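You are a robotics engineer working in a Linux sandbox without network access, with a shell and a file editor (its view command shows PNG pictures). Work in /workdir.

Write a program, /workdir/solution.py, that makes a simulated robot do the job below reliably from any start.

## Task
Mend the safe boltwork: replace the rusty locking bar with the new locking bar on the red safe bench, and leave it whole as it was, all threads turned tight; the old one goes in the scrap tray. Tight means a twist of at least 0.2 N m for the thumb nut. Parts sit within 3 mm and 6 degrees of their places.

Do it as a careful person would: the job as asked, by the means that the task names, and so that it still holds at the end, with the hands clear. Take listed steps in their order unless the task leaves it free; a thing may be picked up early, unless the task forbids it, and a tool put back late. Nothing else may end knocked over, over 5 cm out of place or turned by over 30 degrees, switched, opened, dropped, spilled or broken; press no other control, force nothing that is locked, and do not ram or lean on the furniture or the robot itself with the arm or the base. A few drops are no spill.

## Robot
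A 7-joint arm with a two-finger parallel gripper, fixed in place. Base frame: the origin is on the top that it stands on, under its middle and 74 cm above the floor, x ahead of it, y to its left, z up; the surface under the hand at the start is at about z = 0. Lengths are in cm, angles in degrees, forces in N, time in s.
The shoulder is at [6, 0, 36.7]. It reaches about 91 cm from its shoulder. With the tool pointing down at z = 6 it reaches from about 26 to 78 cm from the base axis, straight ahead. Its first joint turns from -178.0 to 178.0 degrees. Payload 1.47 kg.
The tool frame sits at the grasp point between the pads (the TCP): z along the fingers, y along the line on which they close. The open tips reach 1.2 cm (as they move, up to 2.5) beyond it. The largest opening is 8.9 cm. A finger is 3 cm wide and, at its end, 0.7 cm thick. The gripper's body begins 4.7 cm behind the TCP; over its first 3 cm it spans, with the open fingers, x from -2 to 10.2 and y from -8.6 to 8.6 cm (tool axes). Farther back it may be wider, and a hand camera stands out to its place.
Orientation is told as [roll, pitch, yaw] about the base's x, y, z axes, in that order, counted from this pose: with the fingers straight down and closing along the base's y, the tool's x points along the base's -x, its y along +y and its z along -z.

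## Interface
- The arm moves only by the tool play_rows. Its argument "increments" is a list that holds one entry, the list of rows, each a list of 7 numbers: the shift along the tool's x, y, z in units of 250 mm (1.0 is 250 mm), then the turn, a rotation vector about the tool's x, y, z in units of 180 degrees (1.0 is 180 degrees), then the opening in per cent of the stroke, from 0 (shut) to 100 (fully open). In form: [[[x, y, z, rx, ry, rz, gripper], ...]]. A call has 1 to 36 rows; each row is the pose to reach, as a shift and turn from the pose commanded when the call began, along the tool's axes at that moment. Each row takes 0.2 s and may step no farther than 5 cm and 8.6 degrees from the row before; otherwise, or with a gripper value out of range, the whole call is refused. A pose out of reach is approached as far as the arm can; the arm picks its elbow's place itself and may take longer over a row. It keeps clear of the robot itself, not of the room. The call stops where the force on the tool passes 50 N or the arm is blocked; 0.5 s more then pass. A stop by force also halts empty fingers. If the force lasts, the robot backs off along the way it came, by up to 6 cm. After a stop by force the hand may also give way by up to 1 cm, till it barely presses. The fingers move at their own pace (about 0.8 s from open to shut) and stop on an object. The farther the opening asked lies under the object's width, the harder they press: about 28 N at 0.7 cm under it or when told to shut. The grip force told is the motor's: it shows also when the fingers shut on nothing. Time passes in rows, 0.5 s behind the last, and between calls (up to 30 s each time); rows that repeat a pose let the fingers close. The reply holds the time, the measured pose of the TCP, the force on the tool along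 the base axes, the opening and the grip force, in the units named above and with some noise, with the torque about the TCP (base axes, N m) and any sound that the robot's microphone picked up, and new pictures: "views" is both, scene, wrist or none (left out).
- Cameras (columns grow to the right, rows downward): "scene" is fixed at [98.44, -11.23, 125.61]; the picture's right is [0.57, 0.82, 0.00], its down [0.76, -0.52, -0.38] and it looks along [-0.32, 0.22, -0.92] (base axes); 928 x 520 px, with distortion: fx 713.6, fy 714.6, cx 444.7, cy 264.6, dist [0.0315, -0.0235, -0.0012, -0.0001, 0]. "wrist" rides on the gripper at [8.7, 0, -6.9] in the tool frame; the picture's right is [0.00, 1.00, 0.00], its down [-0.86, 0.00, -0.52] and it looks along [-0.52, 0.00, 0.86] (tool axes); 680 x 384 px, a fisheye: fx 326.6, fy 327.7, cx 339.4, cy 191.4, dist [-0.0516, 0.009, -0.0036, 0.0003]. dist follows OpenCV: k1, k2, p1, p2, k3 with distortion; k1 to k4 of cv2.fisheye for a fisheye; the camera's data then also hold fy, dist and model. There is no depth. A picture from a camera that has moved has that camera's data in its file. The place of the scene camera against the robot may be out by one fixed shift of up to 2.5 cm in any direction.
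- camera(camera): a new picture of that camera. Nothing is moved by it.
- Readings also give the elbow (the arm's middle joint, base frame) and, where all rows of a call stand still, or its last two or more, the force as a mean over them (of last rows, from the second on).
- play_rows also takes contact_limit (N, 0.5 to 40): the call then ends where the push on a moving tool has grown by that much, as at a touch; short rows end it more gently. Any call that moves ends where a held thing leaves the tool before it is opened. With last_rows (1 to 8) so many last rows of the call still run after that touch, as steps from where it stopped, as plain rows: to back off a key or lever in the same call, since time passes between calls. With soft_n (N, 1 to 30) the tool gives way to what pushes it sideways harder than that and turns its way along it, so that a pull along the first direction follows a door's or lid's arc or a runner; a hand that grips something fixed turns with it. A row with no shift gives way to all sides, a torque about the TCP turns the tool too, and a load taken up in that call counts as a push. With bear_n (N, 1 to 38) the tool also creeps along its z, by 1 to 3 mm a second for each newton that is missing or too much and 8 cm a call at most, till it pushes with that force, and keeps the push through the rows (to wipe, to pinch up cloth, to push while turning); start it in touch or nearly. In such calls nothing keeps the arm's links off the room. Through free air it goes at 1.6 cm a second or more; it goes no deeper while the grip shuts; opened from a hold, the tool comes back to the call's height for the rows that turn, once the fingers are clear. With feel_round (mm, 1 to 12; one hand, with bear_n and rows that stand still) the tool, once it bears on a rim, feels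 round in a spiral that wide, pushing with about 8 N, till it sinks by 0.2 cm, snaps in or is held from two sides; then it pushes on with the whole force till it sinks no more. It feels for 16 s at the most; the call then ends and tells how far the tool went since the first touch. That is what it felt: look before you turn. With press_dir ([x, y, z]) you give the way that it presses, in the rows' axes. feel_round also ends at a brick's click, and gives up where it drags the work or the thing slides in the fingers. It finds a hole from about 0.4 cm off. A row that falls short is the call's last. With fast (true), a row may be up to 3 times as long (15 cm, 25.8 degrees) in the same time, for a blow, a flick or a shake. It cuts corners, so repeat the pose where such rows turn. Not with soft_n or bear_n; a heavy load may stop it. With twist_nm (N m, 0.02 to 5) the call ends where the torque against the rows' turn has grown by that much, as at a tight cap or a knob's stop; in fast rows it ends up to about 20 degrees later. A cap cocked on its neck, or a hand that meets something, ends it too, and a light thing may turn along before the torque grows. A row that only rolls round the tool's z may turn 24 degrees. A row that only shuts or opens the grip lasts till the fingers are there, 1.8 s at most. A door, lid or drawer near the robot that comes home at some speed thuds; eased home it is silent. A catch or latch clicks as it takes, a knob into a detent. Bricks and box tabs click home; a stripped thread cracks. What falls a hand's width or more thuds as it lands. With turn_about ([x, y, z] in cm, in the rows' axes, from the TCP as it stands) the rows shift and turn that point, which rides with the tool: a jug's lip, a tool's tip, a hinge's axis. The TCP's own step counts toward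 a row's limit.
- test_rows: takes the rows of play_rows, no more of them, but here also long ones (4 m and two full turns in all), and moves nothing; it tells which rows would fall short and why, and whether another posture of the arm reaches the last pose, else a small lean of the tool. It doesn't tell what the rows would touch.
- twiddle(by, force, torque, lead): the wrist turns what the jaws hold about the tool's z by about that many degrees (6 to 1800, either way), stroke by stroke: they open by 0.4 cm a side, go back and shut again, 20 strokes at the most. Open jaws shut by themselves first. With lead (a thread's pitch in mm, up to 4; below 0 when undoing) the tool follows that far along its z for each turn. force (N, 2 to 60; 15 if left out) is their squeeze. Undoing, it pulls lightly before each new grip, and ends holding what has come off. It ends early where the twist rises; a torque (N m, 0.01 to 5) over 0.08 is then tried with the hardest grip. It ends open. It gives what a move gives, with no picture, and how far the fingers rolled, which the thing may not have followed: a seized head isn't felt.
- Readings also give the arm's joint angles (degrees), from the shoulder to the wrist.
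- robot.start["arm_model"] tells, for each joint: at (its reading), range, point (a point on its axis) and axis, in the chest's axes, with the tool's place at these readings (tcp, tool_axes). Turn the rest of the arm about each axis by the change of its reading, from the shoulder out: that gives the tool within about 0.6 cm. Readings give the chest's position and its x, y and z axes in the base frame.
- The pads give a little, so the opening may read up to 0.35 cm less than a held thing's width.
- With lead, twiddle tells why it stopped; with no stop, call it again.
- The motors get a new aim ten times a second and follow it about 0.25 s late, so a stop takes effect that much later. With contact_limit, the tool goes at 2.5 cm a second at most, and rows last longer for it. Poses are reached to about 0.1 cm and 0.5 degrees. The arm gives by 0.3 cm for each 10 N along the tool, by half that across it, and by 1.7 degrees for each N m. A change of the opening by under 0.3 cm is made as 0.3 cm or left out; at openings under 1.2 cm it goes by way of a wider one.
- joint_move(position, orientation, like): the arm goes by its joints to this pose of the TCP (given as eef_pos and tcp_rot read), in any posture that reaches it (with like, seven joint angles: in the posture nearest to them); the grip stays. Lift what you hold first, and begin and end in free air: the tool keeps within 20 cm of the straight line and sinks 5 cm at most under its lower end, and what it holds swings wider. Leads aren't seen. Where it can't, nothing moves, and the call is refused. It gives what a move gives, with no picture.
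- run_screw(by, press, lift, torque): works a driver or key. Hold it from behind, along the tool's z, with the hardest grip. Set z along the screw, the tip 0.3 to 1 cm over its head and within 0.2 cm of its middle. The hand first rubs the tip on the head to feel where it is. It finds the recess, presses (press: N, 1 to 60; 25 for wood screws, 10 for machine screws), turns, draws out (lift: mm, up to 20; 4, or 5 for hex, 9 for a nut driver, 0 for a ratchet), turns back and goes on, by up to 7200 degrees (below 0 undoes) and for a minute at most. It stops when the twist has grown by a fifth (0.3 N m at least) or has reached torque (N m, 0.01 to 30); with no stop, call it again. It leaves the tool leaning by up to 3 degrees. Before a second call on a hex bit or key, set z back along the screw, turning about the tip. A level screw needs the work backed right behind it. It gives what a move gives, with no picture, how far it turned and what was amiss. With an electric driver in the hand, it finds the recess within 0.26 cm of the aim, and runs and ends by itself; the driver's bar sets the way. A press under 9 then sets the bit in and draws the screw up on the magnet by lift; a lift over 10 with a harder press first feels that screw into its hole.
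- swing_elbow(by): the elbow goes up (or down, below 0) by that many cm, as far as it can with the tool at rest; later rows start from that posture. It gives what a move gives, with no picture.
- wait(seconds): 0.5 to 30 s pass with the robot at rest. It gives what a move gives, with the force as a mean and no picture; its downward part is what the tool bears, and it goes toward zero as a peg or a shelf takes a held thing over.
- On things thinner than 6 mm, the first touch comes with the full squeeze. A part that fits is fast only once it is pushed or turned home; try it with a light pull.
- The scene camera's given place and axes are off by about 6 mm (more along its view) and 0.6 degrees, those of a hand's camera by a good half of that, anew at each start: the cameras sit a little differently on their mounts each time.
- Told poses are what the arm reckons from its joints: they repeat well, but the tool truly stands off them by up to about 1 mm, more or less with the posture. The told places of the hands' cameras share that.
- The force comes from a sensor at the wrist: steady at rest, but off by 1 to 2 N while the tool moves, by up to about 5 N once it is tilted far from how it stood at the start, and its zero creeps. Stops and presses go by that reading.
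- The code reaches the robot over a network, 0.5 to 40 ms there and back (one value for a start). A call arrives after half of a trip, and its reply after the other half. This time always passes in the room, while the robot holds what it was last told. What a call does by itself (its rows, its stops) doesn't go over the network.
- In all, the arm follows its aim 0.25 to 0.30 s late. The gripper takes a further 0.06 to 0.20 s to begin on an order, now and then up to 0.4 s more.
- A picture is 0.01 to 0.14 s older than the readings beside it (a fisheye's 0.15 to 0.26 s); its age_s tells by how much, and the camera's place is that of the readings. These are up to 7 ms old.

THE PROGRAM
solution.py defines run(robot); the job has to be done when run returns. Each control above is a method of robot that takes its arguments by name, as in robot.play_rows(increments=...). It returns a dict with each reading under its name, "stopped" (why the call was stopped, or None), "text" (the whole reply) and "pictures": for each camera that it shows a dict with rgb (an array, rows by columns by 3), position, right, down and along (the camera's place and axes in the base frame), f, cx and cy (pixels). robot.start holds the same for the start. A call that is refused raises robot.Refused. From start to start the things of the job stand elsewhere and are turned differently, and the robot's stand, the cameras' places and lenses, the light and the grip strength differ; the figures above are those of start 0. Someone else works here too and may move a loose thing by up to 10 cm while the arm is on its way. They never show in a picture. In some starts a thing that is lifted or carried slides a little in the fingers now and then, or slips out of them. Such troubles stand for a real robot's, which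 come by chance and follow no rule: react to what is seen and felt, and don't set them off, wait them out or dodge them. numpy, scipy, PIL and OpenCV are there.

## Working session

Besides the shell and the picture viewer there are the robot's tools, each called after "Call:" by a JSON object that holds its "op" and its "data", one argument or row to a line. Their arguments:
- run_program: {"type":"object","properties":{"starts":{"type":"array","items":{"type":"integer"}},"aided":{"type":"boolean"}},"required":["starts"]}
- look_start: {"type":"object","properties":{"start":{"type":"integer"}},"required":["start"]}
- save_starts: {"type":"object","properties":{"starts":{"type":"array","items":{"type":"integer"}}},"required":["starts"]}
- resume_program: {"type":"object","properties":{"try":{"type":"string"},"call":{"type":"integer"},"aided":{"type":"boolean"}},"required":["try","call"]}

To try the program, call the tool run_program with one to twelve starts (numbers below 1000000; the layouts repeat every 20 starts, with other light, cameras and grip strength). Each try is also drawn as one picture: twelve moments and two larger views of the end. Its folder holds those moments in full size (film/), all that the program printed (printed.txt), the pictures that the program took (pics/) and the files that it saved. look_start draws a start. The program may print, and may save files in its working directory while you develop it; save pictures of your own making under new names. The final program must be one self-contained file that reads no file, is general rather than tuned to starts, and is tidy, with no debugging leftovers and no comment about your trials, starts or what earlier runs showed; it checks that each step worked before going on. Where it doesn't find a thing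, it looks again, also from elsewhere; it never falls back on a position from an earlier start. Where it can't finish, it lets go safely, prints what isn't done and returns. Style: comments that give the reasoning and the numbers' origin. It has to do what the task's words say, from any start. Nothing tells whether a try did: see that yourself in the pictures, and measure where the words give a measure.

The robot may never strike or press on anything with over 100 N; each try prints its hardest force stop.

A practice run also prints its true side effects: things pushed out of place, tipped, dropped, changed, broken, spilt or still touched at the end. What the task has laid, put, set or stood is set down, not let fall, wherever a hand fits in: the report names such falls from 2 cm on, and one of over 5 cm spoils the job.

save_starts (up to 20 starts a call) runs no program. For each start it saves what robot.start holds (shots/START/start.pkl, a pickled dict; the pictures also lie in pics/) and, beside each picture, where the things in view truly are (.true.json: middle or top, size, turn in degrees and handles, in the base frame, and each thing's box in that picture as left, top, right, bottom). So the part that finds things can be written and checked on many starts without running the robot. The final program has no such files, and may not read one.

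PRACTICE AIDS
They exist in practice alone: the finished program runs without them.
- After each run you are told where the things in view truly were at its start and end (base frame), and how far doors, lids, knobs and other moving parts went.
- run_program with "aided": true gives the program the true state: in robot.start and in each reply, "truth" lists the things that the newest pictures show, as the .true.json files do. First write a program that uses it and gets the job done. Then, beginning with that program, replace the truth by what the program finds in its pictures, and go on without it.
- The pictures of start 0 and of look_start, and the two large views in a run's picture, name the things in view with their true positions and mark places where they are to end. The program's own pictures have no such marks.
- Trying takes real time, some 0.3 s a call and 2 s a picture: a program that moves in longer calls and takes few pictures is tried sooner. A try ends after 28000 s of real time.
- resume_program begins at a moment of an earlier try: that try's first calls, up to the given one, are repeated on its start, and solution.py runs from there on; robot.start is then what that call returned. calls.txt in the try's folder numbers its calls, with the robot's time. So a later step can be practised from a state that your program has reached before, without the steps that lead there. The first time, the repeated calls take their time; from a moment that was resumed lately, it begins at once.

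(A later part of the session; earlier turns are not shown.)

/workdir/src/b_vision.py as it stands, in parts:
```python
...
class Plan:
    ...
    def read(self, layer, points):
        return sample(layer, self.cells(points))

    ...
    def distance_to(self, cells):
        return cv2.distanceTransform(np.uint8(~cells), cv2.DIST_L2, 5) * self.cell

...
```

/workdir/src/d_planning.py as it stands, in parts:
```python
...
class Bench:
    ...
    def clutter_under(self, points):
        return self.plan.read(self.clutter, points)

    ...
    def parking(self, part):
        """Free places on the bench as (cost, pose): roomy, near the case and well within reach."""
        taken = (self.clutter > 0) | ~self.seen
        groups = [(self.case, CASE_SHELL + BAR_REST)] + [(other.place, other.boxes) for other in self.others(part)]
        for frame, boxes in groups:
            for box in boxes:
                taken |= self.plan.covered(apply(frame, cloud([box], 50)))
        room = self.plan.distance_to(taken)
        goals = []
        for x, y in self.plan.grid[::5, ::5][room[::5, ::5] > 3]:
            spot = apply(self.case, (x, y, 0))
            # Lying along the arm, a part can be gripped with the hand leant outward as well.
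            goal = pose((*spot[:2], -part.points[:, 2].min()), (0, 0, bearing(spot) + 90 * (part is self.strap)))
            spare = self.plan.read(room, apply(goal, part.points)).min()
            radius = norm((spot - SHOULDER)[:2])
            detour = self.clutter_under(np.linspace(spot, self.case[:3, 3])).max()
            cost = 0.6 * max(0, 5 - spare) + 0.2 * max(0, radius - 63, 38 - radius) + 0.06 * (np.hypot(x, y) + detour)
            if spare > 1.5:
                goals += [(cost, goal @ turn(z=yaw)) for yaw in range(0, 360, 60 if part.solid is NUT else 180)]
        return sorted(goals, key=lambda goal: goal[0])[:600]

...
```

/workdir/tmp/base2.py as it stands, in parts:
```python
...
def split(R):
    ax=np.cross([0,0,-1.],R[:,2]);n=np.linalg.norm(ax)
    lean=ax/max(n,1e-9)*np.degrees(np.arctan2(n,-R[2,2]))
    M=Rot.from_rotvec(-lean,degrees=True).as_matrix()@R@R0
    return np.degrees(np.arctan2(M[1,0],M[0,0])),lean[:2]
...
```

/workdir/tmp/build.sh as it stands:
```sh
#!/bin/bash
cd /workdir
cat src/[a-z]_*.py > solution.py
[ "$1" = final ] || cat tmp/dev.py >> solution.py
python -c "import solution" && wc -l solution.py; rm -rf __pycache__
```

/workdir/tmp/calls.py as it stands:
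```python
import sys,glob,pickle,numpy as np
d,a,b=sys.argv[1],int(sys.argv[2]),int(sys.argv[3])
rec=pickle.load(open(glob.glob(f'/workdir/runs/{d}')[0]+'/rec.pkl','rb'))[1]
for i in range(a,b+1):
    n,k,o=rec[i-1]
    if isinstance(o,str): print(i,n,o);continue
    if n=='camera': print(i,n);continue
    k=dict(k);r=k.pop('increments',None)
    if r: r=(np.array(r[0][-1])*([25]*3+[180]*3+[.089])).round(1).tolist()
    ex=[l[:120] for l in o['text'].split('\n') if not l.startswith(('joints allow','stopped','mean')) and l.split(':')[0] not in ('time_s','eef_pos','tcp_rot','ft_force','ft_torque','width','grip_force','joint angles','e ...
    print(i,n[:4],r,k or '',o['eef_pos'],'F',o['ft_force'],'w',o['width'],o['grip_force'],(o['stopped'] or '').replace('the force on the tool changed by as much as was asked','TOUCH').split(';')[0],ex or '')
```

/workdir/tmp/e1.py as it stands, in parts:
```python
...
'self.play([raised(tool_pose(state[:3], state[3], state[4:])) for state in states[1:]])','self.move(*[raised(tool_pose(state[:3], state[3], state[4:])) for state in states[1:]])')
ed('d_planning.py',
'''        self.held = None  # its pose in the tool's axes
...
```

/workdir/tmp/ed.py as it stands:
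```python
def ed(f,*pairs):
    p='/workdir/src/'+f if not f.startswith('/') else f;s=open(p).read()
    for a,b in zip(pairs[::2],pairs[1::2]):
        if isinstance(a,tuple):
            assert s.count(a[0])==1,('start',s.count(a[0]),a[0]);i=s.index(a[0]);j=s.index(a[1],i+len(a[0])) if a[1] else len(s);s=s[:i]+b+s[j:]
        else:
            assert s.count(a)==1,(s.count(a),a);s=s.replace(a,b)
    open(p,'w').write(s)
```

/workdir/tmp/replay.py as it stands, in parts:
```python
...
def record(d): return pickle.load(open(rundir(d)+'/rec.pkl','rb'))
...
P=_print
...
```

View /workdir/tmp/m.png

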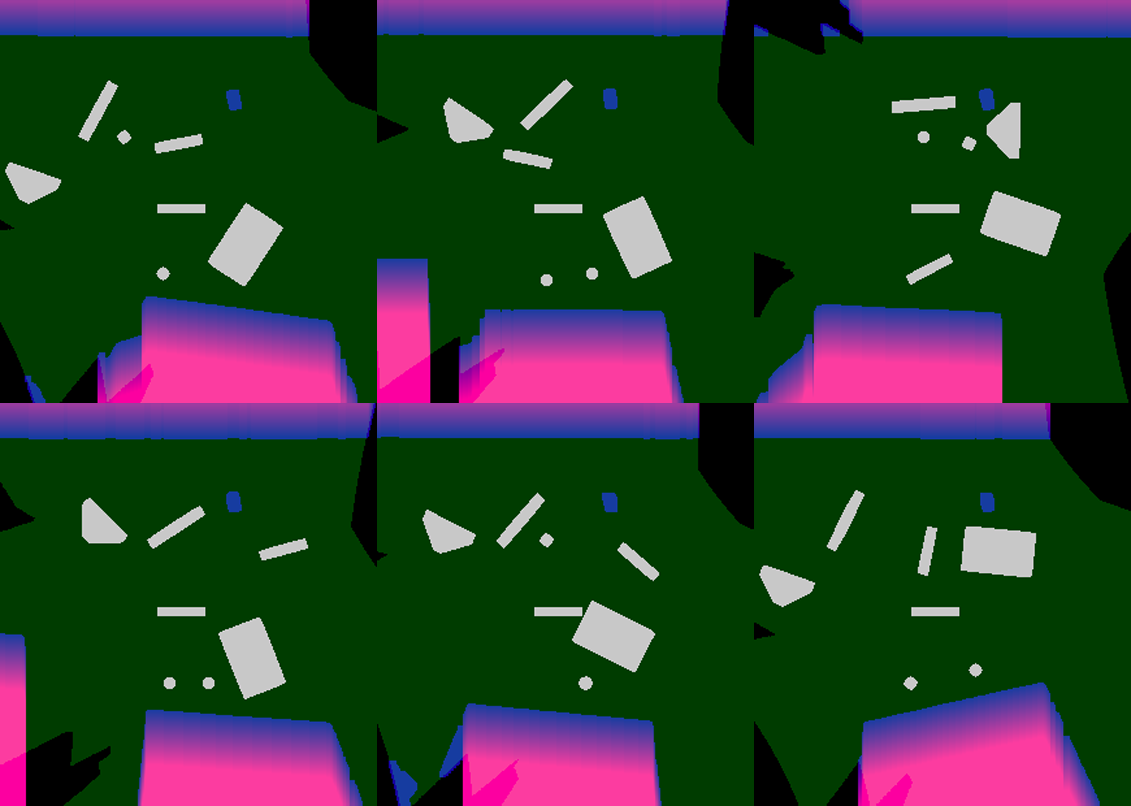

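```bash
cd /workdir/tmp && cat > e3.py <<'E'
from ed import ed
ed('d_planning.py',
'''        room = self.plan.distance_to(taken)
''','''        room = self.plan.distance_to(taken)
        looming = cv2.dilate(self.clutter, np.ones((75, 75)))  # within the 11 cm that the camera stands out
''','detour = self.clutter_under(np.linspace(spot, self.case[:3, 3])).max()','detour = self.plan.read(looming, np.linspace(spot, self.case[:3, 3])).max()')
E
python3 e3.py; cd ..; tmp/build.sh; python3 -c "import solution"
```

```text
1526 solution.py
```

Call:
{"op": "run_program", "data": {
  "starts": [20,21,25,26,27,29,30,33,35,36,37,38],
  "aided": true
}}

```text
start 20: the program ran to its end; ended at 1359 s after 348 calls; force stops 0; side effects: none; picture: runs/010_start20/film.png
truly, at the start (base frame, cm): locking bar middle [62.4, 12.9, 6.9], turned 45.0 degrees; locking bar middle [65.5, 4.4, 1.7], turned 65.0 degrees; locking bar middle [55.3, 20.0, 6.9], turned 45.0 degrees; bolt carrier middle [53.9, 11.5, 7.6], turned 45.0 degrees; guide strap middle [61.1, 18.7, 7.6], turned 45.0 degrees; thumb nut middle [62.9, 16.9, 8.8], turned 45.0 degrees; thumb nut middle [59.3, 20.5, 8.8], turned 45.0 degrees; rusty locking bar middle [58.8, 16.4, 6.9], turned 45.0 degrees; scrap tray top [65.9, 28.6, 0.4], turned -106.0 degrees; leaflet middle [32.9, 32.2, 13.3], turned 38.0 degrees
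truly, at the end (base frame, cm): locking bar middle [62.4, 12.9, 6.9], turned 45.0 degrees; locking bar middle [58.9, 16.4, 6.9], turned 45.0 degrees; locking bar middle [55.3, 20.0, 6.9], turned 45.0 degrees; bolt carrier middle [54.0, 11.5, 7.6], turned 45.0 degrees; guide strap middle [61.1, 18.6, 7.6], turned 45.0 degrees; thumb nut middle [62.9, 16.9, 8.8], turned 25.0 degrees; thumb nut middle [59.3, 20.5, 8.8], turned -3.0 degrees; rusty locking bar middle [65.9, 28.6, 2.1], turned 59.0 degrees; scrap tray top [65.9, 28.6, 0.4], turned -106.0 degrees; scrap tray middle [65.9, 28.6, 1.2], turned -106.0 degrees; leaflet middle [32.9, 32.2, 13.3], turned 38.0 degrees; motor block middle [84.8, 7.1, 1.1], turned 31.0 degrees
[347] The boltwork is mended.

start 21: the program ran to its end; ended at 1355 s after 346 calls; force stops 0; side effects: none; picture: runs/010_start21/film.png
truly, at the start (base frame, cm): locking bar middle [35.0, 53.2, 6.9], turned 90.0 degrees; locking bar middle [41.3, 67.4, 1.7], turned 48.0 degrees; locking bar middle [25.0, 53.2, 6.9], turned 90.0 degrees; bolt carrier middle [30.0, 46.3, 7.6], turned 90.0 degrees; guide strap middle [30.0, 56.4, 7.6], turned 90.0 degrees; thumb nut middle [32.5, 56.4, 8.8], turned 90.0 degrees; thumb nut middle [27.5, 56.4, 8.8], turned 90.0 degrees; rusty locking bar middle [30.0, 53.2, 6.9], turned 90.0 degrees; scrap tray top [22.6, 67.1, 0.4], turned 38.0 degrees
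truly, at the end (base frame, cm): locking bar middle [35.0, 53.2, 6.9], turned 90.0 degrees; locking bar middle [30.0, 53.2, 6.9], turned 90.0 degrees; locking bar middle [25.0, 53.2, 6.9], turned 90.0 degrees; bolt carrier middle [30.0, 46.3, 7.6], turned 90.0 degrees; guide strap middle [30.0, 56.3, 7.6], turned 90.0 degrees; thumb nut middle [32.5, 56.4, 8.8], turned 73.0 degrees; thumb nut middle [27.5, 56.4, 8.8], turned 65.0 degrees; rusty locking bar middle [22.6, 67.1, 2.1], turned 52.0 degrees; scrap tray top [22.6, 67.1, 0.4], turned 38.0 degrees; scrap tray middle [22.6, 67.1, 1.2], turned 38.0 degrees; leaflet middle [-0.1, 45.8, 13.3], turned 93.0 degrees; motor block middle [55.0, 65.0, 1.1], turned 76.0 degrees
[345] The boltwork is mended.

start 25: the program ran to its end; ended at 1006 s after 342 calls; force stops 0; side effects: none; picture: runs/010_start25/film.png
truly, at the start (base frame, cm): locking bar middle [48.2, -19.9, 6.9], turned -45.0 degrees; locking bar middle [53.2, -35.8, 2.0], turned 51.0 degrees; locking bar middle [55.3, -12.9, 6.9], turned -45.0 degrees; bolt carrier middle [46.8, -11.5, 7.6], turned -45.0 degrees; guide strap middle [54.0, -18.7, 7.6], turned -45.0 degrees; thumb nut middle [52.3, -20.4, 8.8], turned -45.0 degrees; thumb nut middle [55.8, -16.9, 8.8], turned -45.0 degrees; rusty locking bar middle [51.8, -16.4, 6.9], turned -45.0 degrees; scrap tray top [68.3, -19.2, 0.4], turned -151.0 degrees
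truly, at the end (base frame, cm): locking bar middle [48.2, -19.9, 6.9], turned -45.0 degrees; locking bar middle [55.0, -40.8, 1.7], turned -40.0 degrees; locking bar middle [55.3, -12.9, 6.9], turned -45.0 degrees; bolt carrier middle [57.0, 1.6, 0.4], turned 2.0 degrees; guide strap middle [31.9, -30.1, 0.4], turned -139.0 degrees; thumb nut middle [38.2, -25.8, 0.8], turned -61.0 degrees; thumb nut middle [46.6, -32.2, 0.8], turned -61.0 degrees; rusty locking bar middle [68.3, -19.3, 2.1], turned 13.0 degrees; scrap tray top [68.3, -19.2, 0.4], turned -151.0 degrees; motor block middle [42.4, -42.4, 1.1], turned -59.0 degrees; scrap tray middle [68.3, -19.2, 1.2], turned -151.0 degrees
[191] Trying again: the new bar didn't go down into its slot.
[209] Trying again: the hand was stopped short of its aim.
[227] Trying again: the hand was stopped short of its aim.
[242] Trying again: the hand was stopped short of its aim.
[260] Trying again: the hand was stopped short of its aim.
[278] Trying again: the hand was stopped short of its aim.
[293] Trying again: the hand was stopped short of its aim.
[308] Trying again: the hand was stopped short of its aim.
[323] Trying again: the hand was stopped short of its aim.
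[341] Trying again: the hand was stopped short of its aim.
[341] Stopped because the hand was stopped short of its aim. Not done: fitting the new bar; refitting the bolt carrier; refitting the guide strap; tightening thumb nut 1; tightening thumb nut 2; checking that the rusty bar is still in the tray.

start 26: the program ran to its end; ended at 1264 s after 385 calls; force stops 0; side effects: none; picture: runs/010_start26/film.png
truly, at the start (base frame, cm): locking bar middle [30.0, 48.2, 6.9], turned 90.0 degrees; locking bar middle [36.3, 41.1, 1.7], turned -80.0 degrees; locking bar middle [20.0, 48.2, 6.9], turned 90.0 degrees; bolt carrier middle [25.0, 41.3, 7.6], turned 90.0 degrees; guide strap middle [25.0, 51.4, 7.6], turned 90.0 degrees; thumb nut middle [27.5, 51.4, 8.8], turned 90.0 degrees; thumb nut middle [22.5, 51.4, 8.8], turned 90.0 degrees; rusty locking bar middle [25.0, 48.2, 6.9], turned 90.0 degrees; scrap tray top [18.2, 66.4, 0.4], turned 156.0 degrees
truly, at the end (base frame, cm): locking bar middle [30.0, 48.2, 6.9], turned 90.0 degrees; locking bar middle [8.3, 51.6, 1.7], turned -91.0 degrees; locking bar middle [20.0, 48.2, 6.9], turned 90.0 degrees; bolt carrier middle [43.9, 23.2, 0.4], turned 31.0 degrees; guide strap middle [50.6, 40.9, 0.4], turned 133.0 degrees; thumb nut middle [43.0, 45.4, 0.8], turned 73.0 degrees; thumb nut middle [46.6, 54.4, 0.8], turned 125.0 degrees; rusty locking bar middle [18.2, 66.4, 2.1], turned 142.0 degrees; scrap tray top [18.2, 66.4, 0.4], turned 156.0 degrees; leaflet middle [-8.1, 50.8, 13.3], turned 91.0 degrees; scrap tray middle [18.2, 66.4, 1.2], turned 156.0 degrees
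[78] Trying again: the thumb nut has left the fingers.
[176] Trying again: the new locking bar can't be fitted from this grip.
[196] Trying again: the new locking bar can't be fitted from this grip.
[213] Trying again: the new locking bar came to bear above the bench.
[239] Trying again: the new locking bar can't be fitted from this grip.
[267] Trying again: the new locking bar can't be fitted from this grip.
[295] Trying again: the new locking bar can't be fitted from this grip.
[313] Trying again: the new locking bar came to bear above the bench.
[328] Trying again: the new locking bar came to bear above the bench.
[354] Trying again: the new locking bar can't be fitted from this grip.
[382] Trying again: the new locking bar can't be fitted from this grip.
[382] Stopped because the new locking bar can't be fitted from this grip. Not done: fitting the new bar; refitting the bolt carrier; refitting the guide strap; tightening thumb nut 1; tightening thumb nut 2; checking that the rusty bar is still in the tray.

start 27: the program ran to its end; ended at 1399 s after 362 calls; force stops 0; side effects: none; picture: runs/010_start27/film.png
truly, at the start (base frame, cm): locking bar middle [48.2, -30.0, 6.9], turned 0.0 degrees; locking bar middle [71.5, -35.5, 1.7], turned -13.0 degrees; locking bar middle [48.2, -20.0, 6.9], turned 0.0 degrees; bolt carrier middle [41.2, -25.0, 7.6], turned 0.0 degrees; guide strap middle [51.4, -25.0, 7.6], turned 0.0 degrees; thumb nut middle [51.4, -27.5, 8.8], turned 0.0 degrees; thumb nut middle [51.4, -22.5, 8.8], turned 0.0 degrees; rusty locking bar middle [48.2, -25.0, 6.9], turned 0.0 degrees; scrap tray top [64.9, -19.4, 0.4], turned 20.0 degrees
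truly, at the end (base frame, cm): locking bar middle [48.2, -30.0, 6.9], turned 0.0 degrees; locking bar middle [48.2, -25.0, 6.9], turned 0.0 degrees; locking bar middle [48.2, -20.0, 6.9], turned 0.0 degrees; bolt carrier middle [41.3, -25.0, 7.6], turned 0.0 degrees; guide strap middle [51.4, -24.9, 7.6], turned 0.0 degrees; thumb nut middle [51.4, -27.5, 8.8], turned 165.0 degrees; thumb nut middle [51.4, -22.5, 8.8], turned -25.0 degrees; rusty locking bar middle [64.9, -19.5, 2.1], turned 5.0 degrees; scrap tray top [64.9, -19.4, 0.4], turned 20.0 degrees; scrap tray middle [64.9, -19.4, 1.2], turned 20.0 degrees; leaflet middle [60.5, 0.6, 13.3], turned -1.0 degrees; motor block middle [60.0, -50.0, 1.1], turned -14.0 degrees
[172] Trying again: the new locking bar is no longer where it was.
[361] The boltwork is mended.

start 29: the program ran to its end; ended at 1327 s after 356 calls; force stops 0; side effects: none; picture: runs/010_start29/film.png
truly, at the start (base frame, cm): locking bar middle [53.2, 15.0, 6.9], turned 0.0 degrees; locking bar middle [51.8, 33.9, 1.7], turned 151.0 degrees; locking bar middle [53.2, 25.0, 6.9], turned 0.0 degrees; bolt carrier middle [46.3, 20.0, 7.6], turned 0.0 degrees; guide strap middle [56.4, 20.0, 7.6], turned 0.0 degrees; thumb nut middle [56.4, 17.5, 8.8], turned 0.0 degrees; thumb nut middle [56.4, 22.5, 8.8], turned 0.0 degrees; rusty locking bar middle [53.2, 20.0, 6.9], turned 0.0 degrees; scrap tray top [72.7, 23.4, 0.4], turned -160.0 degrees; motor block middle [65.0, -5.0, 1.1], turned -14.0 degrees
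truly, at the end (base frame, cm): locking bar middle [53.2, 15.0, 6.9], turned 0.0 degrees; locking bar middle [53.3, 20.0, 6.9], turned 0.0 degrees; locking bar middle [53.2, 25.0, 6.9], turned 0.0 degrees; bolt carrier middle [46.3, 20.1, 7.6], turned 0.0 degrees; guide strap middle [56.4, 20.0, 7.6], turned 0.0 degrees; thumb nut middle [56.4, 17.5, 8.8], turned -2.0 degrees; thumb nut middle [56.4, 22.5, 8.8], turned -8.0 degrees; rusty locking bar middle [72.6, 23.5, 2.1], turned 19.0 degrees; scrap tray top [72.7, 23.4, 0.4], turned -160.0 degrees; scrap tray middle [72.7, 23.4, 1.2], turned -160.0 degrees; motor block middle [65.0, -5.0, 1.1], turned -14.0 degrees; leaflet middle [46.7, 52.4, 13.3], turned 3.0 degrees
[355] The boltwork is mended.

start 30: the program ran to its end; ended at 1201 s after 418 calls; force stops 0; side effects: none; picture: runs/010_start30/film.png
truly, at the start (base frame, cm): locking bar middle [58.8, 16.4, 6.9], turned 45.0 degrees; locking bar middle [74.2, 29.2, 2.2], turned 180.0 degrees; locking bar middle [51.8, 23.5, 6.9], turned 45.0 degrees; bolt carrier middle [50.4, 15.0, 7.6], turned 45.0 degrees; guide strap middle [57.5, 22.2, 7.6], turned 45.0 degrees; thumb nut middle [59.3, 20.5, 8.8], turned 45.0 degrees; thumb nut middle [55.8, 24.0, 8.8], turned 45.0 degrees; rusty locking bar middle [55.3, 20.0, 6.9], turned 45.0 degrees; scrap tray top [59.8, 37.0, 0.4], turned 108.0 degrees; leaflet middle [34.3, 48.0, 13.3], turned 41.0 degrees; scrap tray middle [59.8, 37.0, 1.2], turned 108.0 degrees
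truly, at the end (base frame, cm): locking bar middle [58.8, 16.4, 6.9], turned 45.0 degrees; locking bar middle [51.3, -9.6, 1.7], turned 168.0 degrees; locking bar middle [51.7, 23.5, 6.9], turned 45.0 degrees; bolt carrier middle [65.6, -7.1, 0.4], turned -6.0 degrees; guide strap middle [43.9, 31.8, 0.4], turned 130.0 degrees; thumb nut middle [65.0, 6.3, 0.8], turned -151.0 degrees; thumb nut middle [58.6, 0.0, 0.8], turned -157.0 degrees; rusty locking bar middle [59.9, 37.0, 2.1], turned 93.0 degrees; scrap tray top [59.8, 37.0, 0.4], turned 108.0 degrees
[171] Trying again: the new locking bar can't be fitted from this grip.
[191] Trying again: the new locking bar can't be fitted from this grip.
[219] Trying again: the new locking bar can't be fitted from this grip.
[247] Trying again: the new locking bar can't be fitted from this grip.
[275] Trying again: the new locking bar can't be fitted from this grip.
[303] Trying again: the new locking bar can't be fitted from this grip.
[331] Trying again: the new locking bar can't be fitted from this grip.
[359] Trying again: the new locking bar can't be fitted from this grip.
[387] Trying again: the new locking bar can't be fitted from this grip.
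[415] Trying again: the new locking bar can't be fitted from this grip.
[415] Stopped because the new locking bar can't be fitted from this grip. Not done: fitting the new bar; refitting the bolt carrier; refitting the guide strap; tightening thumb nut 1; tightening thumb nut 2; checking that the rusty bar is still in the tray.

start 33: the program ran to its end; ended at 1300 s after 346 calls; force stops 0; side effects: none; picture: runs/010_start33/film.png
truly, at the start (base frame, cm): locking bar middle [58.8, 16.4, 6.9], turned 45.0 degrees; locking bar middle [65.4, 9.2, 1.7], turned -3.0 degrees; locking bar middle [51.8, 23.5, 6.9], turned 45.0 degrees; bolt carrier middle [50.4, 15.0, 7.6], turned 45.0 degrees; guide strap middle [57.5, 22.2, 7.6], turned 45.0 degrees; thumb nut middle [59.3, 20.5, 8.8], turned 45.0 degrees; thumb nut middle [55.8, 24.0, 8.8], turned 45.0 degrees; rusty locking bar middle [55.3, 20.0, 6.9], turned 45.0 degrees; scrap tray top [62.0, 35.0, 0.4], turned -19.0 degrees
truly, at the end (base frame, cm): locking bar middle [58.8, 16.4, 6.9], turned 45.0 degrees; locking bar middle [55.3, 19.9, 6.9], turned 45.0 degrees; locking bar middle [51.8, 23.5, 6.9], turned 45.0 degrees; bolt carrier middle [50.4, 15.0, 7.6], turned 45.0 degrees; guide strap middle [57.6, 22.2, 7.6], turned 45.0 degrees; thumb nut middle [59.3, 20.5, 8.8], turned 32.0 degrees; thumb nut middle [55.8, 24.0, 8.8], turned 21.0 degrees; rusty locking bar middle [62.0, 35.1, 2.1], turned -4.0 degrees; scrap tray top [62.0, 35.0, 0.4], turned -19.0 degrees; scrap tray middle [62.0, 35.0, 1.2], turned -19.0 degrees; leaflet middle [37.6, 48.4, 13.3], turned 38.0 degrees; motor block middle [81.3, 10.6, 1.1], turned 31.0 degrees
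[345] The boltwork is mended.

start 35: the program ran to its end; ended at 1297 s after 344 calls; force stops 0; side effects: none; picture: runs/010_start35/film.png
truly, at the start (base frame, cm): locking bar middle [30.0, 53.2, 6.9], turned 90.0 degrees; locking bar middle [32.9, 64.9, 1.7], turned 24.0 degrees; locking bar middle [20.0, 53.2, 6.9], turned 90.0 degrees; bolt carrier middle [25.0, 46.3, 7.6], turned 90.0 degrees; guide strap middle [25.0, 56.4, 7.6], turned 90.0 degrees; thumb nut middle [27.5, 56.4, 8.8], turned 90.0 degrees; thumb nut middle [22.5, 56.4, 8.8], turned 90.0 degrees; rusty locking bar middle [25.0, 53.2, 6.9], turned 90.0 degrees; scrap tray top [17.2, 69.0, 0.4], turned 119.0 degrees; leaflet middle [-2.8, 47.0, 13.3], turned 89.0 degrees; scrap tray middle [17.2, 69.0, 1.2], turned 119.0 degrees
truly, at the end (base frame, cm): locking bar middle [30.0, 53.2, 6.9], turned 90.0 degrees; locking bar middle [25.0, 53.2, 6.9], turned 90.0 degrees; locking bar middle [20.0, 53.2, 6.9], turned 90.0 degrees; bolt carrier middle [25.0, 46.3, 7.6], turned 90.0 degrees; guide strap middle [25.0, 56.4, 7.6], turned 90.0 degrees; thumb nut middle [27.5, 56.4, 8.8], turned -108.0 degrees; thumb nut middle [22.5, 56.4, 8.8], turned -117.0 degrees; rusty locking bar middle [17.2, 69.0, 2.1], turned 104.0 degrees; scrap tray top [17.2, 69.0, 0.4], turned 119.0 degrees; scrap tray middle [17.2, 69.0, 1.2], turned 119.0 degrees; leaflet middle [-2.8, 47.0, 13.3], turned 89.0 degrees; motor block middle [50.0, 65.0, 1.1], turned 76.0 degrees
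[343] The boltwork is mended.

start 36: the program ran to its end; ended at 1358 s after 362 calls; force stops 0; side effects: none; picture: runs/010_start36/film.png
truly, at the start (base frame, cm): locking bar middle [62.4, 12.9, 6.9], turned 45.0 degrees; locking bar middle [80.0, 21.3, 1.9], turned -94.0 degrees; locking bar middle [55.3, 19.9, 6.9], turned 45.0 degrees; bolt carrier middle [53.9, 11.5, 7.6], turned 45.0 degrees; guide strap middle [61.1, 18.7, 7.6], turned 45.0 degrees; thumb nut middle [62.9, 16.9, 8.8], turned 45.0 degrees; thumb nut middle [59.3, 20.4, 8.8], turned 45.0 degrees; rusty locking bar middle [58.8, 16.4, 6.9], turned 45.0 degrees; scrap tray top [63.7, 29.7, 0.4], turned 73.0 degrees
truly, at the end (base frame, cm): locking bar middle [62.4, 12.9, 6.9], turned 45.0 degrees; locking bar middle [58.9, 16.4, 6.9], turned 45.0 degrees; locking bar middle [55.3, 20.0, 6.9], turned 45.0 degrees; bolt carrier middle [54.0, 11.6, 7.6], turned 45.0 degrees; guide strap middle [61.1, 18.6, 7.6], turned 45.0 degrees; thumb nut middle [62.9, 16.9, 8.8], turned 32.0 degrees; thumb nut middle [59.3, 20.4, 8.8], turned -8.0 degrees; rusty locking bar middle [63.7, 29.7, 2.1], turned 58.0 degrees; scrap tray top [63.7, 29.7, 0.4], turned 73.0 degrees; scrap tray middle [63.7, 29.7, 1.2], turned 73.0 degrees; leaflet middle [35.2, 39.2, 13.3], turned 51.0 degrees; motor block middle [84.9, 7.1, 1.1], turned 31.0 degrees
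[68] Trying again: turning the thumb nut ended early: it turns too hard, or the strokes slip, at about 0.44 N m.
[361] The boltwork is mended.

start 37: the program ran to its end; ended at 1642 s after 668 calls; force stops 0; side effects: none; picture: runs/010_start37/film.png
truly, at the start (base frame, cm): locking bar middle [27.0, -41.1, 6.9], turned -45.0 degrees; locking bar middle [40.8, -52.0, 1.5], turned -82.0 degrees; locking bar middle [34.1, -34.1, 6.9], turned -45.0 degrees; bolt carrier middle [25.6, -32.7, 7.6], turned -45.0 degrees; guide strap middle [32.8, -39.9, 7.6], turned -45.0 degrees; thumb nut middle [31.1, -41.6, 8.8], turned -45.0 degrees; thumb nut middle [34.6, -38.1, 8.8], turned -45.0 degrees; rusty locking bar middle [30.6, -37.6, 6.9], turned -45.0 degrees; scrap tray top [47.9, -42.2, 0.4], turned 107.0 degrees; leaflet middle [50.1, -12.7, 13.3], turned -46.0 degrees; scrap tray middle [47.9, -42.2, 1.2], turned 107.0 degrees
truly, at the end (base frame, cm): locking bar middle [27.0, -41.1, 6.9], turned -45.0 degrees; locking bar middle [30.5, -37.6, 6.9], turned -44.0 degrees; locking bar middle [34.1, -34.1, 6.9], turned -45.0 degrees; bolt carrier middle [25.6, -32.8, 7.6], turned -45.0 degrees; guide strap middle [32.9, -39.9, 7.6], turned -45.0 degrees; thumb nut middle [16.8, -47.1, 1.2], turned 30.0 degrees; thumb nut middle [26.6, -54.7, 0.8], turned -47.0 degrees; rusty locking bar middle [48.3, -43.5, 2.1], turned -47.0 degrees; scrap tray top [47.6, -45.5, 0.4], turned 110.0 degrees; motor block middle [21.2, -63.6, 1.1], turned -59.0 degrees
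[42] Trying again: the thumb nut has left the fingers.
[326] Trying again: the thumb nut has left the fingers.
[339] Trying again: the thumb nut has left the fingers.
[389] Trying again: the thumb nut has left the fingers.
[426] Trying again: the thumb nut didn't go down onto its seat.
[427] Trying again: the hand was stopped short of its aim.
[493] Trying again: the thumb nut is nowhere to be seen.
[551] Trying again: the thumb nut is nowhere to be seen.
[609] Trying again: the thumb nut is nowhere to be seen.
[667] Trying again: the thumb nut is nowhere to be seen.
[667] Stopped because the thumb nut is nowhere to be seen. Not done: tightening thumb nut 1; tightening thumb nut 2; checking that the rusty bar is still in the tray.

start 38: the program ran to its end; ended at 1364 s after 361 calls; force stops 1, the hardest at 50 N; side effects: none; picture: runs/010_start38/film.png
truly, at the start (base frame, cm): locking bar middle [12.9, -62.4, 6.9], turned -45.0 degrees; locking bar middle [5.0, -67.2, 1.7], turned 59.0 degrees; locking bar middle [20.0, -55.3, 6.9], turned -45.0 degrees; bolt carrier middle [11.5, -53.9, 7.6], turned -45.0 degrees; guide strap middle [18.7, -61.1, 7.6], turned -45.0 degrees; thumb nut middle [16.9, -62.9, 8.8], turned -45.0 degrees; thumb nut middle [20.4, -59.3, 8.8], turned -45.0 degrees; rusty locking bar middle [16.4, -58.8, 6.9], turned -45.0 degrees; scrap tray top [16.7, -78.8, 0.4], turned 141.0 degrees; leaflet middle [42.3, -41.8, 13.3], turned -58.0 degrees
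truly, at the end (base frame, cm): locking bar middle [12.9, -62.4, 6.9], turned -45.0 degrees; locking bar middle [16.4, -58.9, 6.9], turned -45.0 degrees; locking bar middle [20.0, -55.3, 6.9], turned -45.0 degrees; bolt carrier middle [11.5, -54.0, 7.6], turned -45.0 degrees; guide strap middle [18.7, -61.1, 7.6], turned -45.0 degrees; thumb nut middle [16.9, -62.9, 8.8], turned -68.0 degrees; thumb nut middle [20.4, -59.3, 8.8], turned -68.0 degrees; rusty locking bar middle [16.8, -78.7, 2.1], turned -54.0 degrees; scrap tray top [16.7, -78.8, 0.4], turned 141.0 degrees; scrap tray middle [16.7, -78.8, 1.2], turned 141.0 degrees; motor block middle [7.1, -84.9, 1.1], turned -59.0 degrees
[266] Trying again: the thumb nut is no longer where it was.
[360] The boltwork is mended.
```

```bash
cd /workdir; grep -v "twiddle\|survey" runs/010_start25/log.txt | awk -F'[][ ]' '$2>=160 && $2<=212' | cut -c1-175; echo; grep -v "twiddle\|survey" runs/010_start30/log.txt | awk -F'[][ ]' '$2>=160 && $2<=192' | cut -c1-175; echo;  grep -v "twiddle\|survey" runs/010_start26/log.txt | awk -F'[][ ]' '$2>=165 && $2<=240' | cut -c1-175; grep -B2 -A2 "STOP" runs/010_start38/log.txt | cut -c1-230
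```

```text
[161 667]  see rusty locking bar True [0.84, 0.71] [10.6  9.6  1.4 57.6  0. ] err [ 0.02 -0.15 -0.05] yaw -1 truetilt 0 0.1
[165 674]  see new locking bar True [0.79, 0.73] [ 11.6 -12.8   1.4  95.4   4.6] err [-0.17 -0.15 -0.04] yaw -1 truetilt 3 0.1
[165 674]  grip new locking bar [-0.3  0.   1.7] [-0.  0.  0.] [0.29 3.4 ] 0.0
[169 682]  check new locking bar [0.67] 0.04
[177 700]  held new locking bar  [-0. -0. -0.] turn 0.0 err [-0.04 -0.2  -0.01] yaw -0 truetilt 2
[179 705]  lower new locking bar 1.46 [-2.9  0.   6.2 -0.   0. ]
[184 713]  held new locking bar SLID [-0.06 -0.    0.02] turn -3.0 err [-0.09 -0.14  0.04] yaw -0 truetilt 2
[189 721]  held new locking bar  [-0.06 -0.    0.02] turn -3.0 err [-0.14 -0.15  0.  ] yaw -1 truetilt 2
[191 726]  lower new locking bar 0.71 [-2.5  0.   6.2 -0.   0. ]
[191 726] ## Trying again: the new bar didn't go down into its slot.
[193 729]  held new locking bar  [-0.06 -0.    0.02] turn -3.0 err [-0.03 -0.2   0.05] yaw -0 truetilt 3
[197 742]  lower new locking bar 0.13 [ 16.5 -15.    1.    5.5   0. ]
[204 756]  see new locking bar True [0.77, 0.68] [ 16.6 -15.    1.    5.7   0. ] err [ 0.03 -0.17 -0.05] yaw 0 truetilt 0 0.1
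[204 756]  grip new locking bar [-0.3  0.   1.7] [-0.  0.  0.] [0.  3.4] 0.0
[208 763]  check new locking bar [0.76] 0.07
[209 765] OUT OF REACH
[209 765] ## Trying again: the hand was stopped short of its aim.

[161 669]  see rusty locking bar True [0.88, 0.81] [12.   8.8  1.4 48.1  0. ] err [-0.03  0.02 -0.11] yaw -0 truetilt 0 0.1
[165 677]  see new locking bar True [0.75, 0.55] [ 16.8  -6.6   1.6 131.9   0. ] err [-0.07  0.21  0.06] yaw -3 truetilt 11 0.1
[165 677]  grip new locking bar [ 0.84 -0.    1.92] [ 16.  -0. 179.] [0.69 3.4 ] 1.3
[169 686]  check new locking bar [0.74] 0.23
[171 690] ## Trying again: the new locking bar can't be fitted from this grip.
[174 697]  held new locking bar  [-0.  0.  0.] turn 0.0 err [ 0.05  0.22 -0.  ] yaw -0 truetilt 12
[178 711]  lower new locking bar 0.2 [-27.  -18.    1.  123.2   0. ]
[185 725]  see new locking bar True [0.86, 0.61] [-26.9 -18.    1.  123.5   0. ] err [ 0.04  0.01 -0.05] yaw 0 truetilt 0 0.1
[185 725]  grip new locking bar [-0.3 -0.   1.7] [ -0.  -0. 180.] [0.  3.4] 0.3
[189 733]  check new locking bar [0.79] 0.11
[191 737] ## Trying again: the new locking bar can't be fitted from this grip.

[165 807]  see rusty locking bar True [0.85, 0.79] [14.9  6.7  1.3 51.3  0. ] err [ 0.24 -0.19 -0.11] yaw -1 truetilt 0 0.1
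[169 815]  see new locking bar True [0.83, 0.7] [ -10.3  -11.3    1.  -169.2    0. ] err [ 0.14 -0.1  -0.05] yaw 1 truetilt 0 0.1
[169 815]  grip new locking bar [1.7  0.44 2.05] [  0.  19. 179.] [1.85 2.7 ] 2.8
[174 826]  check new locking bar [0.68] 0.06
[176 830] ## Trying again: the new locking bar can't be fitted from this grip.
[179 836]  held new locking bar  [ 0.  0. -0.] turn -0.0 err [ 0.04 -0.1   0.01] yaw -0 truetilt 0
[183 850]  lower new locking bar 0.0 [ -3.   16.5   1.  177.1   0. ]
[190 864]  see new locking bar True [0.78, 0.66] [ -3.   16.5   1.  177.4   0. ] err [ 0.15 -0.15 -0.05] yaw 0 truetilt 0 0.1
[190 864]  grip new locking bar [-0.3 -0.   1.7] [ -0.  -0. 180.] [0.  3.4] 0.7
[194 872]  check new locking bar [0.7] 0.06
[196 876] ## Trying again: the new locking bar can't be fitted from this grip.
[199 884]  held new locking bar  [0. 0. 0.] turn 0.0 err [ 0.14 -0.14  0.04] yaw -1 truetilt 0
[203 893] STOP play_rows stopped in row 4: the arm was blocked (arm near the robot's body); the commanded pose is now the measured one 1.96 [8.58, 51.69, 5.11]
[203 893]  lower new locking bar 2.4 [ -0.   16.5   1.  177.3   0. ]
[204 893]  held new locking bar  [ 0. -0.  0.] turn 0.0 err [ 0.21 -0.14 -0.05] yaw -1 truetilt 0
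[213 908] ## Trying again: the new locking bar came to bear above the bench.
[214 908]  held new locking bar  [ 0. -0. -0.] turn 0.0 err [ 0.02 -0.19  0.13] yaw -0 truetilt 25
[218 925]  lower new locking bar 0.13 [ -0.   16.5   1.  177.3   0. ]
[233 952]  see new locking bar True [0.8, 0.68] [  0.   16.5   1.  177.2   2.4] err [ 0.21 -0.08 -0.01] yaw 0 truetilt 0 0.1
[233 952]  grip new locking bar [-0.3 -0.   1.7] [ -0.  -0. 180.] [0.  3.4] 0.5
[237 960]  check new locking bar [0.69] 0.1
[239 965] ## Trying again: the new locking bar can't be fitted from this grip.
[181 733]  lower new locking bar 0.1 [-2.9  0.   6.2  0.   0. ]
[193 756]  pinch (0, 7.45, 90) True
[199 768] STOP play_rows stopped in row 11: the force on the tool passed its limit at 50 N (the readings are from after the stop); the commanded pose is now the measured one 0.0 [13.25, -55.72, 10.97]
[199 768]  height (-7.6, 0) 8.53
[204 777]  height (-7.6, 5) 8.5
```

```bash
cd /workdir && grep -H "SLID\|left the tool\|HEARD" runs/010*/log.txt | grep -v start26 | sed 's/runs.010_start//; s/.log.txt//; s/; the commanded pose is now the measured one//' | cut -c1-150
```

```text
25:[184 713]  held new locking bar SLID [-0.06 -0.    0.02] turn -3.0 err [-0.09 -0.14  0.04] yaw -0 truetilt 2
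29:[180 703]  held new locking bar SLID [-0.07  0.    0.16] turn -3.0 err [-0.12  0.   -0.22] yaw 0 truetilt 2
30:[362 1088]  held new locking bar SLID [-0.14  0.    0.14] turn -1.5 err [-0.08  0.09 -0.16] yaw 0 truetilt 0
30:[390 1146]  held new locking bar SLID [-0.14 -0.    0.14] turn -1.5 err [-0.04 -0.01 -0.19] yaw -1 truetilt 0
36:[188 750]  held new locking bar SLID [-0.07  0.    0.3 ] turn -0.0 err [-0.09 -0.13 -0.11] yaw -0 truetilt 3
37:[42 255] STOP play_rows stopped in row 6: the held thing left the tool 0.0 [28.74, -42.6, 14.44]
37:[60 288]  held thumb nut SLID [-0.75  0.   -0.03] turn -16.5 err [-0.15  0.   -0.52] yaw 6 truetilt 108
37:[326 1003] STOP play_rows stopped in row 6: the held thing left the tool 0.0 [17.11, -47.81, 5.53]
37:[339 1029] STOP play_rows stopped in row 8: the held thing left the tool 0.0 [17.2, -47.82, 6.58]
```

```bash
cd /workdir && grep -v "twiddle\|survey" runs/010_start37/log.txt | awk -F'[][ ]' '($2>=42 && $2<=72) || ($2>=150 && $2<=268)' | sed 's/; the commanded pose is now the measured one//' | cut -c1-175; grep -v "twiddle\|survey" runs/010_start26/log.txt | awk -F'[][ ]' '($2>=76 && $2<=90)' | cut -c1-175; python3 tmp/calls.py 010_start37 39 42 | cut -c1-200;  python3 tmp/calls.py 010_start26 74 78 | cut -c1-200; python3 tmp/calls.py 010_start38 198 199
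```

```text
[42 255] STOP play_rows stopped in row 6: the held thing left the tool 0.0 [28.74, -42.6, 14.44]
[42 255] ## Trying again: the thumb nut has left the fingers.
[47 267]  see thumb nut True [-0.01, -0.01, 0.68] [-8.2 -6.7  6.8 -0.1  0. ] err [ 0.17  0.14 -0.41] yaw 9 truetilt 112 0.1
[51 272]  see thumb nut True [0.59, 0.59, 0.6] [-8.4 -6.6  6.6 -0.   0. ] err [ 0.16  0.31 -0.57] yaw 9 truetilt 112 0.2
[51 272]  grip thumb nut [-0.    0.    2.78] [-0. -0. 60.] [0.8 4. ] 0.1
[56 281]  check thumb nut [0.79] 0.27
[60 288]  held thumb nut SLID [-0.75  0.   -0.03] turn -16.5 err [-0.15  0.   -0.52] yaw 6 truetilt 108
[64 302]  lower thumb nut 0.01 [ -6.  -16.5  -0.  -92.3   0. ]
[71 316]  see thumb nut True [0.64, 0.64, 0.65] [ -5.6 -16.6  -0.   44.6   0. ] err [ 0.24 -0.26 -0.4 ] yaw 138 truetilt 90 0.1
[151 652]  see scrap tray True [0.96] [ 12.4   8.9  -0.  152.5   0. ] err [ 0.01 -0.09  0.  ] yaw 1 truetilt 0 0.1
[155 660]  see rusty locking bar True [0.85, 0.74] [-3.2 -0.   6.2 -0.2  0. ] err [-0.03 -0.04 -0.02] yaw 0 truetilt 0 0.1
[155 660]  grip rusty locking bar [-0.3  0.   1.7] [-0.  0.  0.] [0.04 3.4 ] 0.0
[159 666]  check rusty locking bar [0.86] 0.05
[163 673]  held rusty locking bar  [ 0. -0.  0.] turn -0.0 err [ 0.04 -0.07  0.04] yaw 0 truetilt 0
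[167 682]  check scrap tray [0.97] 0.04
[168 686]  lower rusty locking bar 0.02 [ 12.4   8.9   1.4 -12.5   0. ]
[175 699]  see scrap tray True [0.95] [ 12.4   8.9  -0.  152.5   0. ] err [ 0.05 -0.06  0.  ] yaw 1 truetilt 0 0.1
[179 706]  see rusty locking bar True [0.88, 0.76] [ 12.4   8.9   1.4 -12.3   0. ] err [ 0.05 -0.07 -0.05] yaw 0 truetilt 0 0.1
[183 713]  see new locking bar True [0.7, 0.6, 0.7, 0.6, 0.58, 0.69, 0.39, 0.41, 0.45, 0.37] [ 13.7  -3.6   1.4 -37.7   4.9] err [-0.71 -0.03  0.52] yaw -0 truetilt 90 0.4
[183 713]  grip new locking bar [-1.5   0.22  2.05] [ -6. -20.   1.] [1.13 3.4 ] 1.2
[187 724]  check new locking bar [0.72] 0.2
[195 741]  held new locking bar  [-0. -0.  0.] turn 0.0 err [-0.48 -0.51  0.51] yaw 0 truetilt 86
[197 747]  lower new locking bar -0.1 [-2.9  0.   6.2 -0.   0. ]
[209 771]  pinch (0, 7.45, 90) False
[215 785]  height (-7.4, 2.45, 5.9) 6.62
[220 797]  height (-7.4, -2.45, 5.9) 6.23
[242 840]  pinch (0, 7.9, 0) True
[251 858]  pinch (0, 7.45, 90) True
[257 869]  height (-7.6, 0) 8.53
[262 878]  height (-7.6, 5) 8.52
[267 888]  see bolt carrier True [0.9] [-22.6 -28.6  -0.  -57.    0. ] err [-0.11 -0.05 -0.05] yaw 0 truetilt 0 0.1
[267 888]  grip bolt carrier [-2.9  0.   2.6] [-0.  0.  0.] [0.  3.5] 0.0
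[76 630]  held thumb nut  [-0. -0.  0.] turn -0.0 err [ 0.12 -0.06  0.03] yaw -68 truetilt 0
[78 636] STOP play_rows stopped in row 5: the held thing left the tool; the commanded pose is now the measured one 0.0 [41.52, 52.8, 14.32]
[78 636] HEARD thud
[78 636] ## Trying again: the thumb nut has left the fingers.
[82 642]  see thumb nut True [0.2, 0.2, 0.88, 0.23] [  2.9 -21.6  -0.  -89.9   0. ] err [ 0.18 -0.24  0.  ] yaw -125 truetilt 0 0.3
[86 647]  see thumb nut True [0.83] [  2.9 -21.6  -0.  -90.    0. ] err [ 0.17 -0.26  0.  ] yaw -125 truetilt 0 0.1
[90 654]  see guide strap True [0.76] [-0.  -0.   7.2  0.1  0. ] err [ 0.16 -0.12 -0.06] yaw -0 truetilt 0 0.1
[90 654]  grip guide strap [ 0.  -0.   2.6] [ -0.   0. -90.] [0.62 3.6 ] 0.0
39 twid None {'force': 30, 'by': -1800, 'lead': -1.25} [31.05, -41.65, 12.14] F [-0.3, 0.3, -0.6] w 2.39 28.5 it has come off its thread and is still held ['fingers rolled: -600.0', 'strokes: 6']
40 play [-0.0, -0.0, -2.3, 0.0, -0.0, -0.0, 0.0] {'contact_limit': 20} [31.07, -41.66, 14.42] F [-0.3, 0.0, -0.7] w 2.39 27.1  
41 camera
42 play [5.7, -7.2, 0.0, 0.0, 0.1, 137.9, 0.0]  [28.74, -42.6, 14.44] F [-0.3, 0.2, 0.1] w 0.0 23.1 stopped in row 6: the held thing left the tool 
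74 twid None {'force': 30, 'by': -1800, 'lead': -1.25} [22.6, 51.38, 12.15] F [-0.2, -0.7, 0.1] w 2.42 25.7 it has come off its thread and is still held ['fingers rolled: -720.0', 'strokes: 5']
75 play [0.0, -0.0, -2.3, -0.0, -0.0, 0.0, 0.0] {'contact_limit': 20} [22.62, 51.35, 14.43] F [-0.1, -0.8, 0.0] w 2.42 25.9  
76 camera
77 play [-12.7, -9.5, 0.0, -0.4, 0.2, 137.9, 0.0]  [38.47, 52.58, 14.42] F [-0.1, -0.8, 0.0] w 2.42 25.7  
78 play [0.6, 3.1, 0.0, -0.2, 0.1, 27.3, 0.0]  [41.52, 52.8, 14.32] F [-0.5, -0.6, 0.4] w 0.0 20.9 stopped in row 5: the held thing left the tool ['heard: thud']
198 play [-0.0, 0.0, 0.0, 0.0, 0.1, 0.2, 0.0] {'contact_limit': 4.0} [13.21, -55.75, 12.43] F [0.4, 0.0, 0.3] w 0.0 20.2  
199 play [0.0, -0.0, 2.4, 0.0, 0.0, 0.0, 0.0] {'contact_limit': 4.0} [13.25, -55.72, 10.97] F [0.3, 0.1, 0.2] w 0.0 20.1 stopped in row 11: the force on the tool passed its limit at 50 N (the readings are from after the stop) ['stops so far: 1, the hardest at 50 N']
```

```bash
cd /workdir/tmp && cat > t15.py <<'E'
from replay import *
st,rec=record('010_start25');P(st['arm_model'])
for d,cs in (('010_start25',(197,207,209)),('010_start26',(183,201,203))):
    rec=record(d)[1]
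    for c in cs:
        o=rec[c-1][2];P(d,c,o['eef_pos'],o['tcp_rot'],o['joint angles'],o['elbow'],[l for l in o['text'].split('\n') if 'reach' in l or 'allow' in l])
E
python3 t15.py
```

```text
{'at': [63.4, -36.82, -32.21, 134.51, -18.93, 78.32, -139.42], 'range': [[-175.0, 175.0], [-116.0, 118.0], [-175.0, 175.0], [-3.0, 181.0], [-175.0, 175.0], [-95.0, 178.0], [-175.0, 175.0]], 'point': [[6.0, 0.0, 0.0], [6.0, 0.0, 0.0], [-1.86, -15.7, 23.46], [2.23, -13.77, 26.12], [30.48, 7.09, 26.46], [30.48, 7.09, 26.46], [36.26, 12.06, 16.79]], 'axis': [[0.0, 0.0, 1.0], [-0.8942, 0.4478, 0.0], [-0.2683, -0.5358, 0.8005], [-0.5655, 0.7604, 0.3194], [0.7443, 0.6374, -0.1996], [-0.6502, 0.7598, 0.0016], [0.0012, 0.0031, -1.0]], 'slides': [False, False, False, False, False, False, False], 'tcp': [36.28, 12.11, 1.81], 'tool_axes': [[-1.0, 0.0004, -0.0012], [0.0004, 1.0, 0.0031], [0.0012, 0.0031, -1.0]]}
010_start25 197 [54.63, -40.61, 2.84] [0.6, 2.7, 140.2] [-175.3, -87.7, 107.3, 80.3, 85.8, 70.8, -35.1] [35.7, -2.59, 36.29] ["joints allow a turn about the tool's z of: [210.0, -140.0]"]
010_start25 207 [54.88, -40.63, 6.13] [0.1, 0.1, 140.2] [-175.2, -96.7, 91.2, 77.8, 96.3, 87.3, -33.4] [35.41, -2.78, 33.2] ["joints allow a turn about the tool's z of: [200.0, -140.0]"]
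010_start25 209 [54.94, -40.54, 5.15] [0.2, 0.1, 140.7] [-175.2, -97.4, 91.9, 77.5, 96.7, 86.4, -33.7] [35.39, -2.79, 32.81] ['out of reach, approached as far as the arm can: row 3 (row 3: joint 1 at its end (1 is at the shoulder); short by 0.5 cm and 0.0 degrees)', "joints allow a turn about the tool's z of: [200.0, -140.0]"]
010_start26 183 [8.99, 46.52, 3.06] [-12.3, -0.3, -93.0] [-68.3, -40.1, 152.7, 121.5, 57.3, 35.7, -48.3] [-0.1, 21.82, 56.09] ["joints allow a turn about the tool's z of: [0.0, -140.0]"]
010_start26 201 [8.59, 51.71, 5.54] [-0.2, 0.7, -92.9] [-68.2, -39.8, 156.0, 115.6, 31.4, 30.1, -21.7] [-0.42, 21.6, 56.09] ["joints allow a turn about the tool's z of: [0.0, -170.0]"]
010_start26 203 [8.58, 51.69, 5.11] [0.1, 0.3, -92.4] [-68.1, -40.6, 156.0, 115.1, 31.2, 30.3, -21.9] [-0.5, 21.89, 55.82] ["joints allow a turn about the tool's z of: [0.0, -170.0]"]
```

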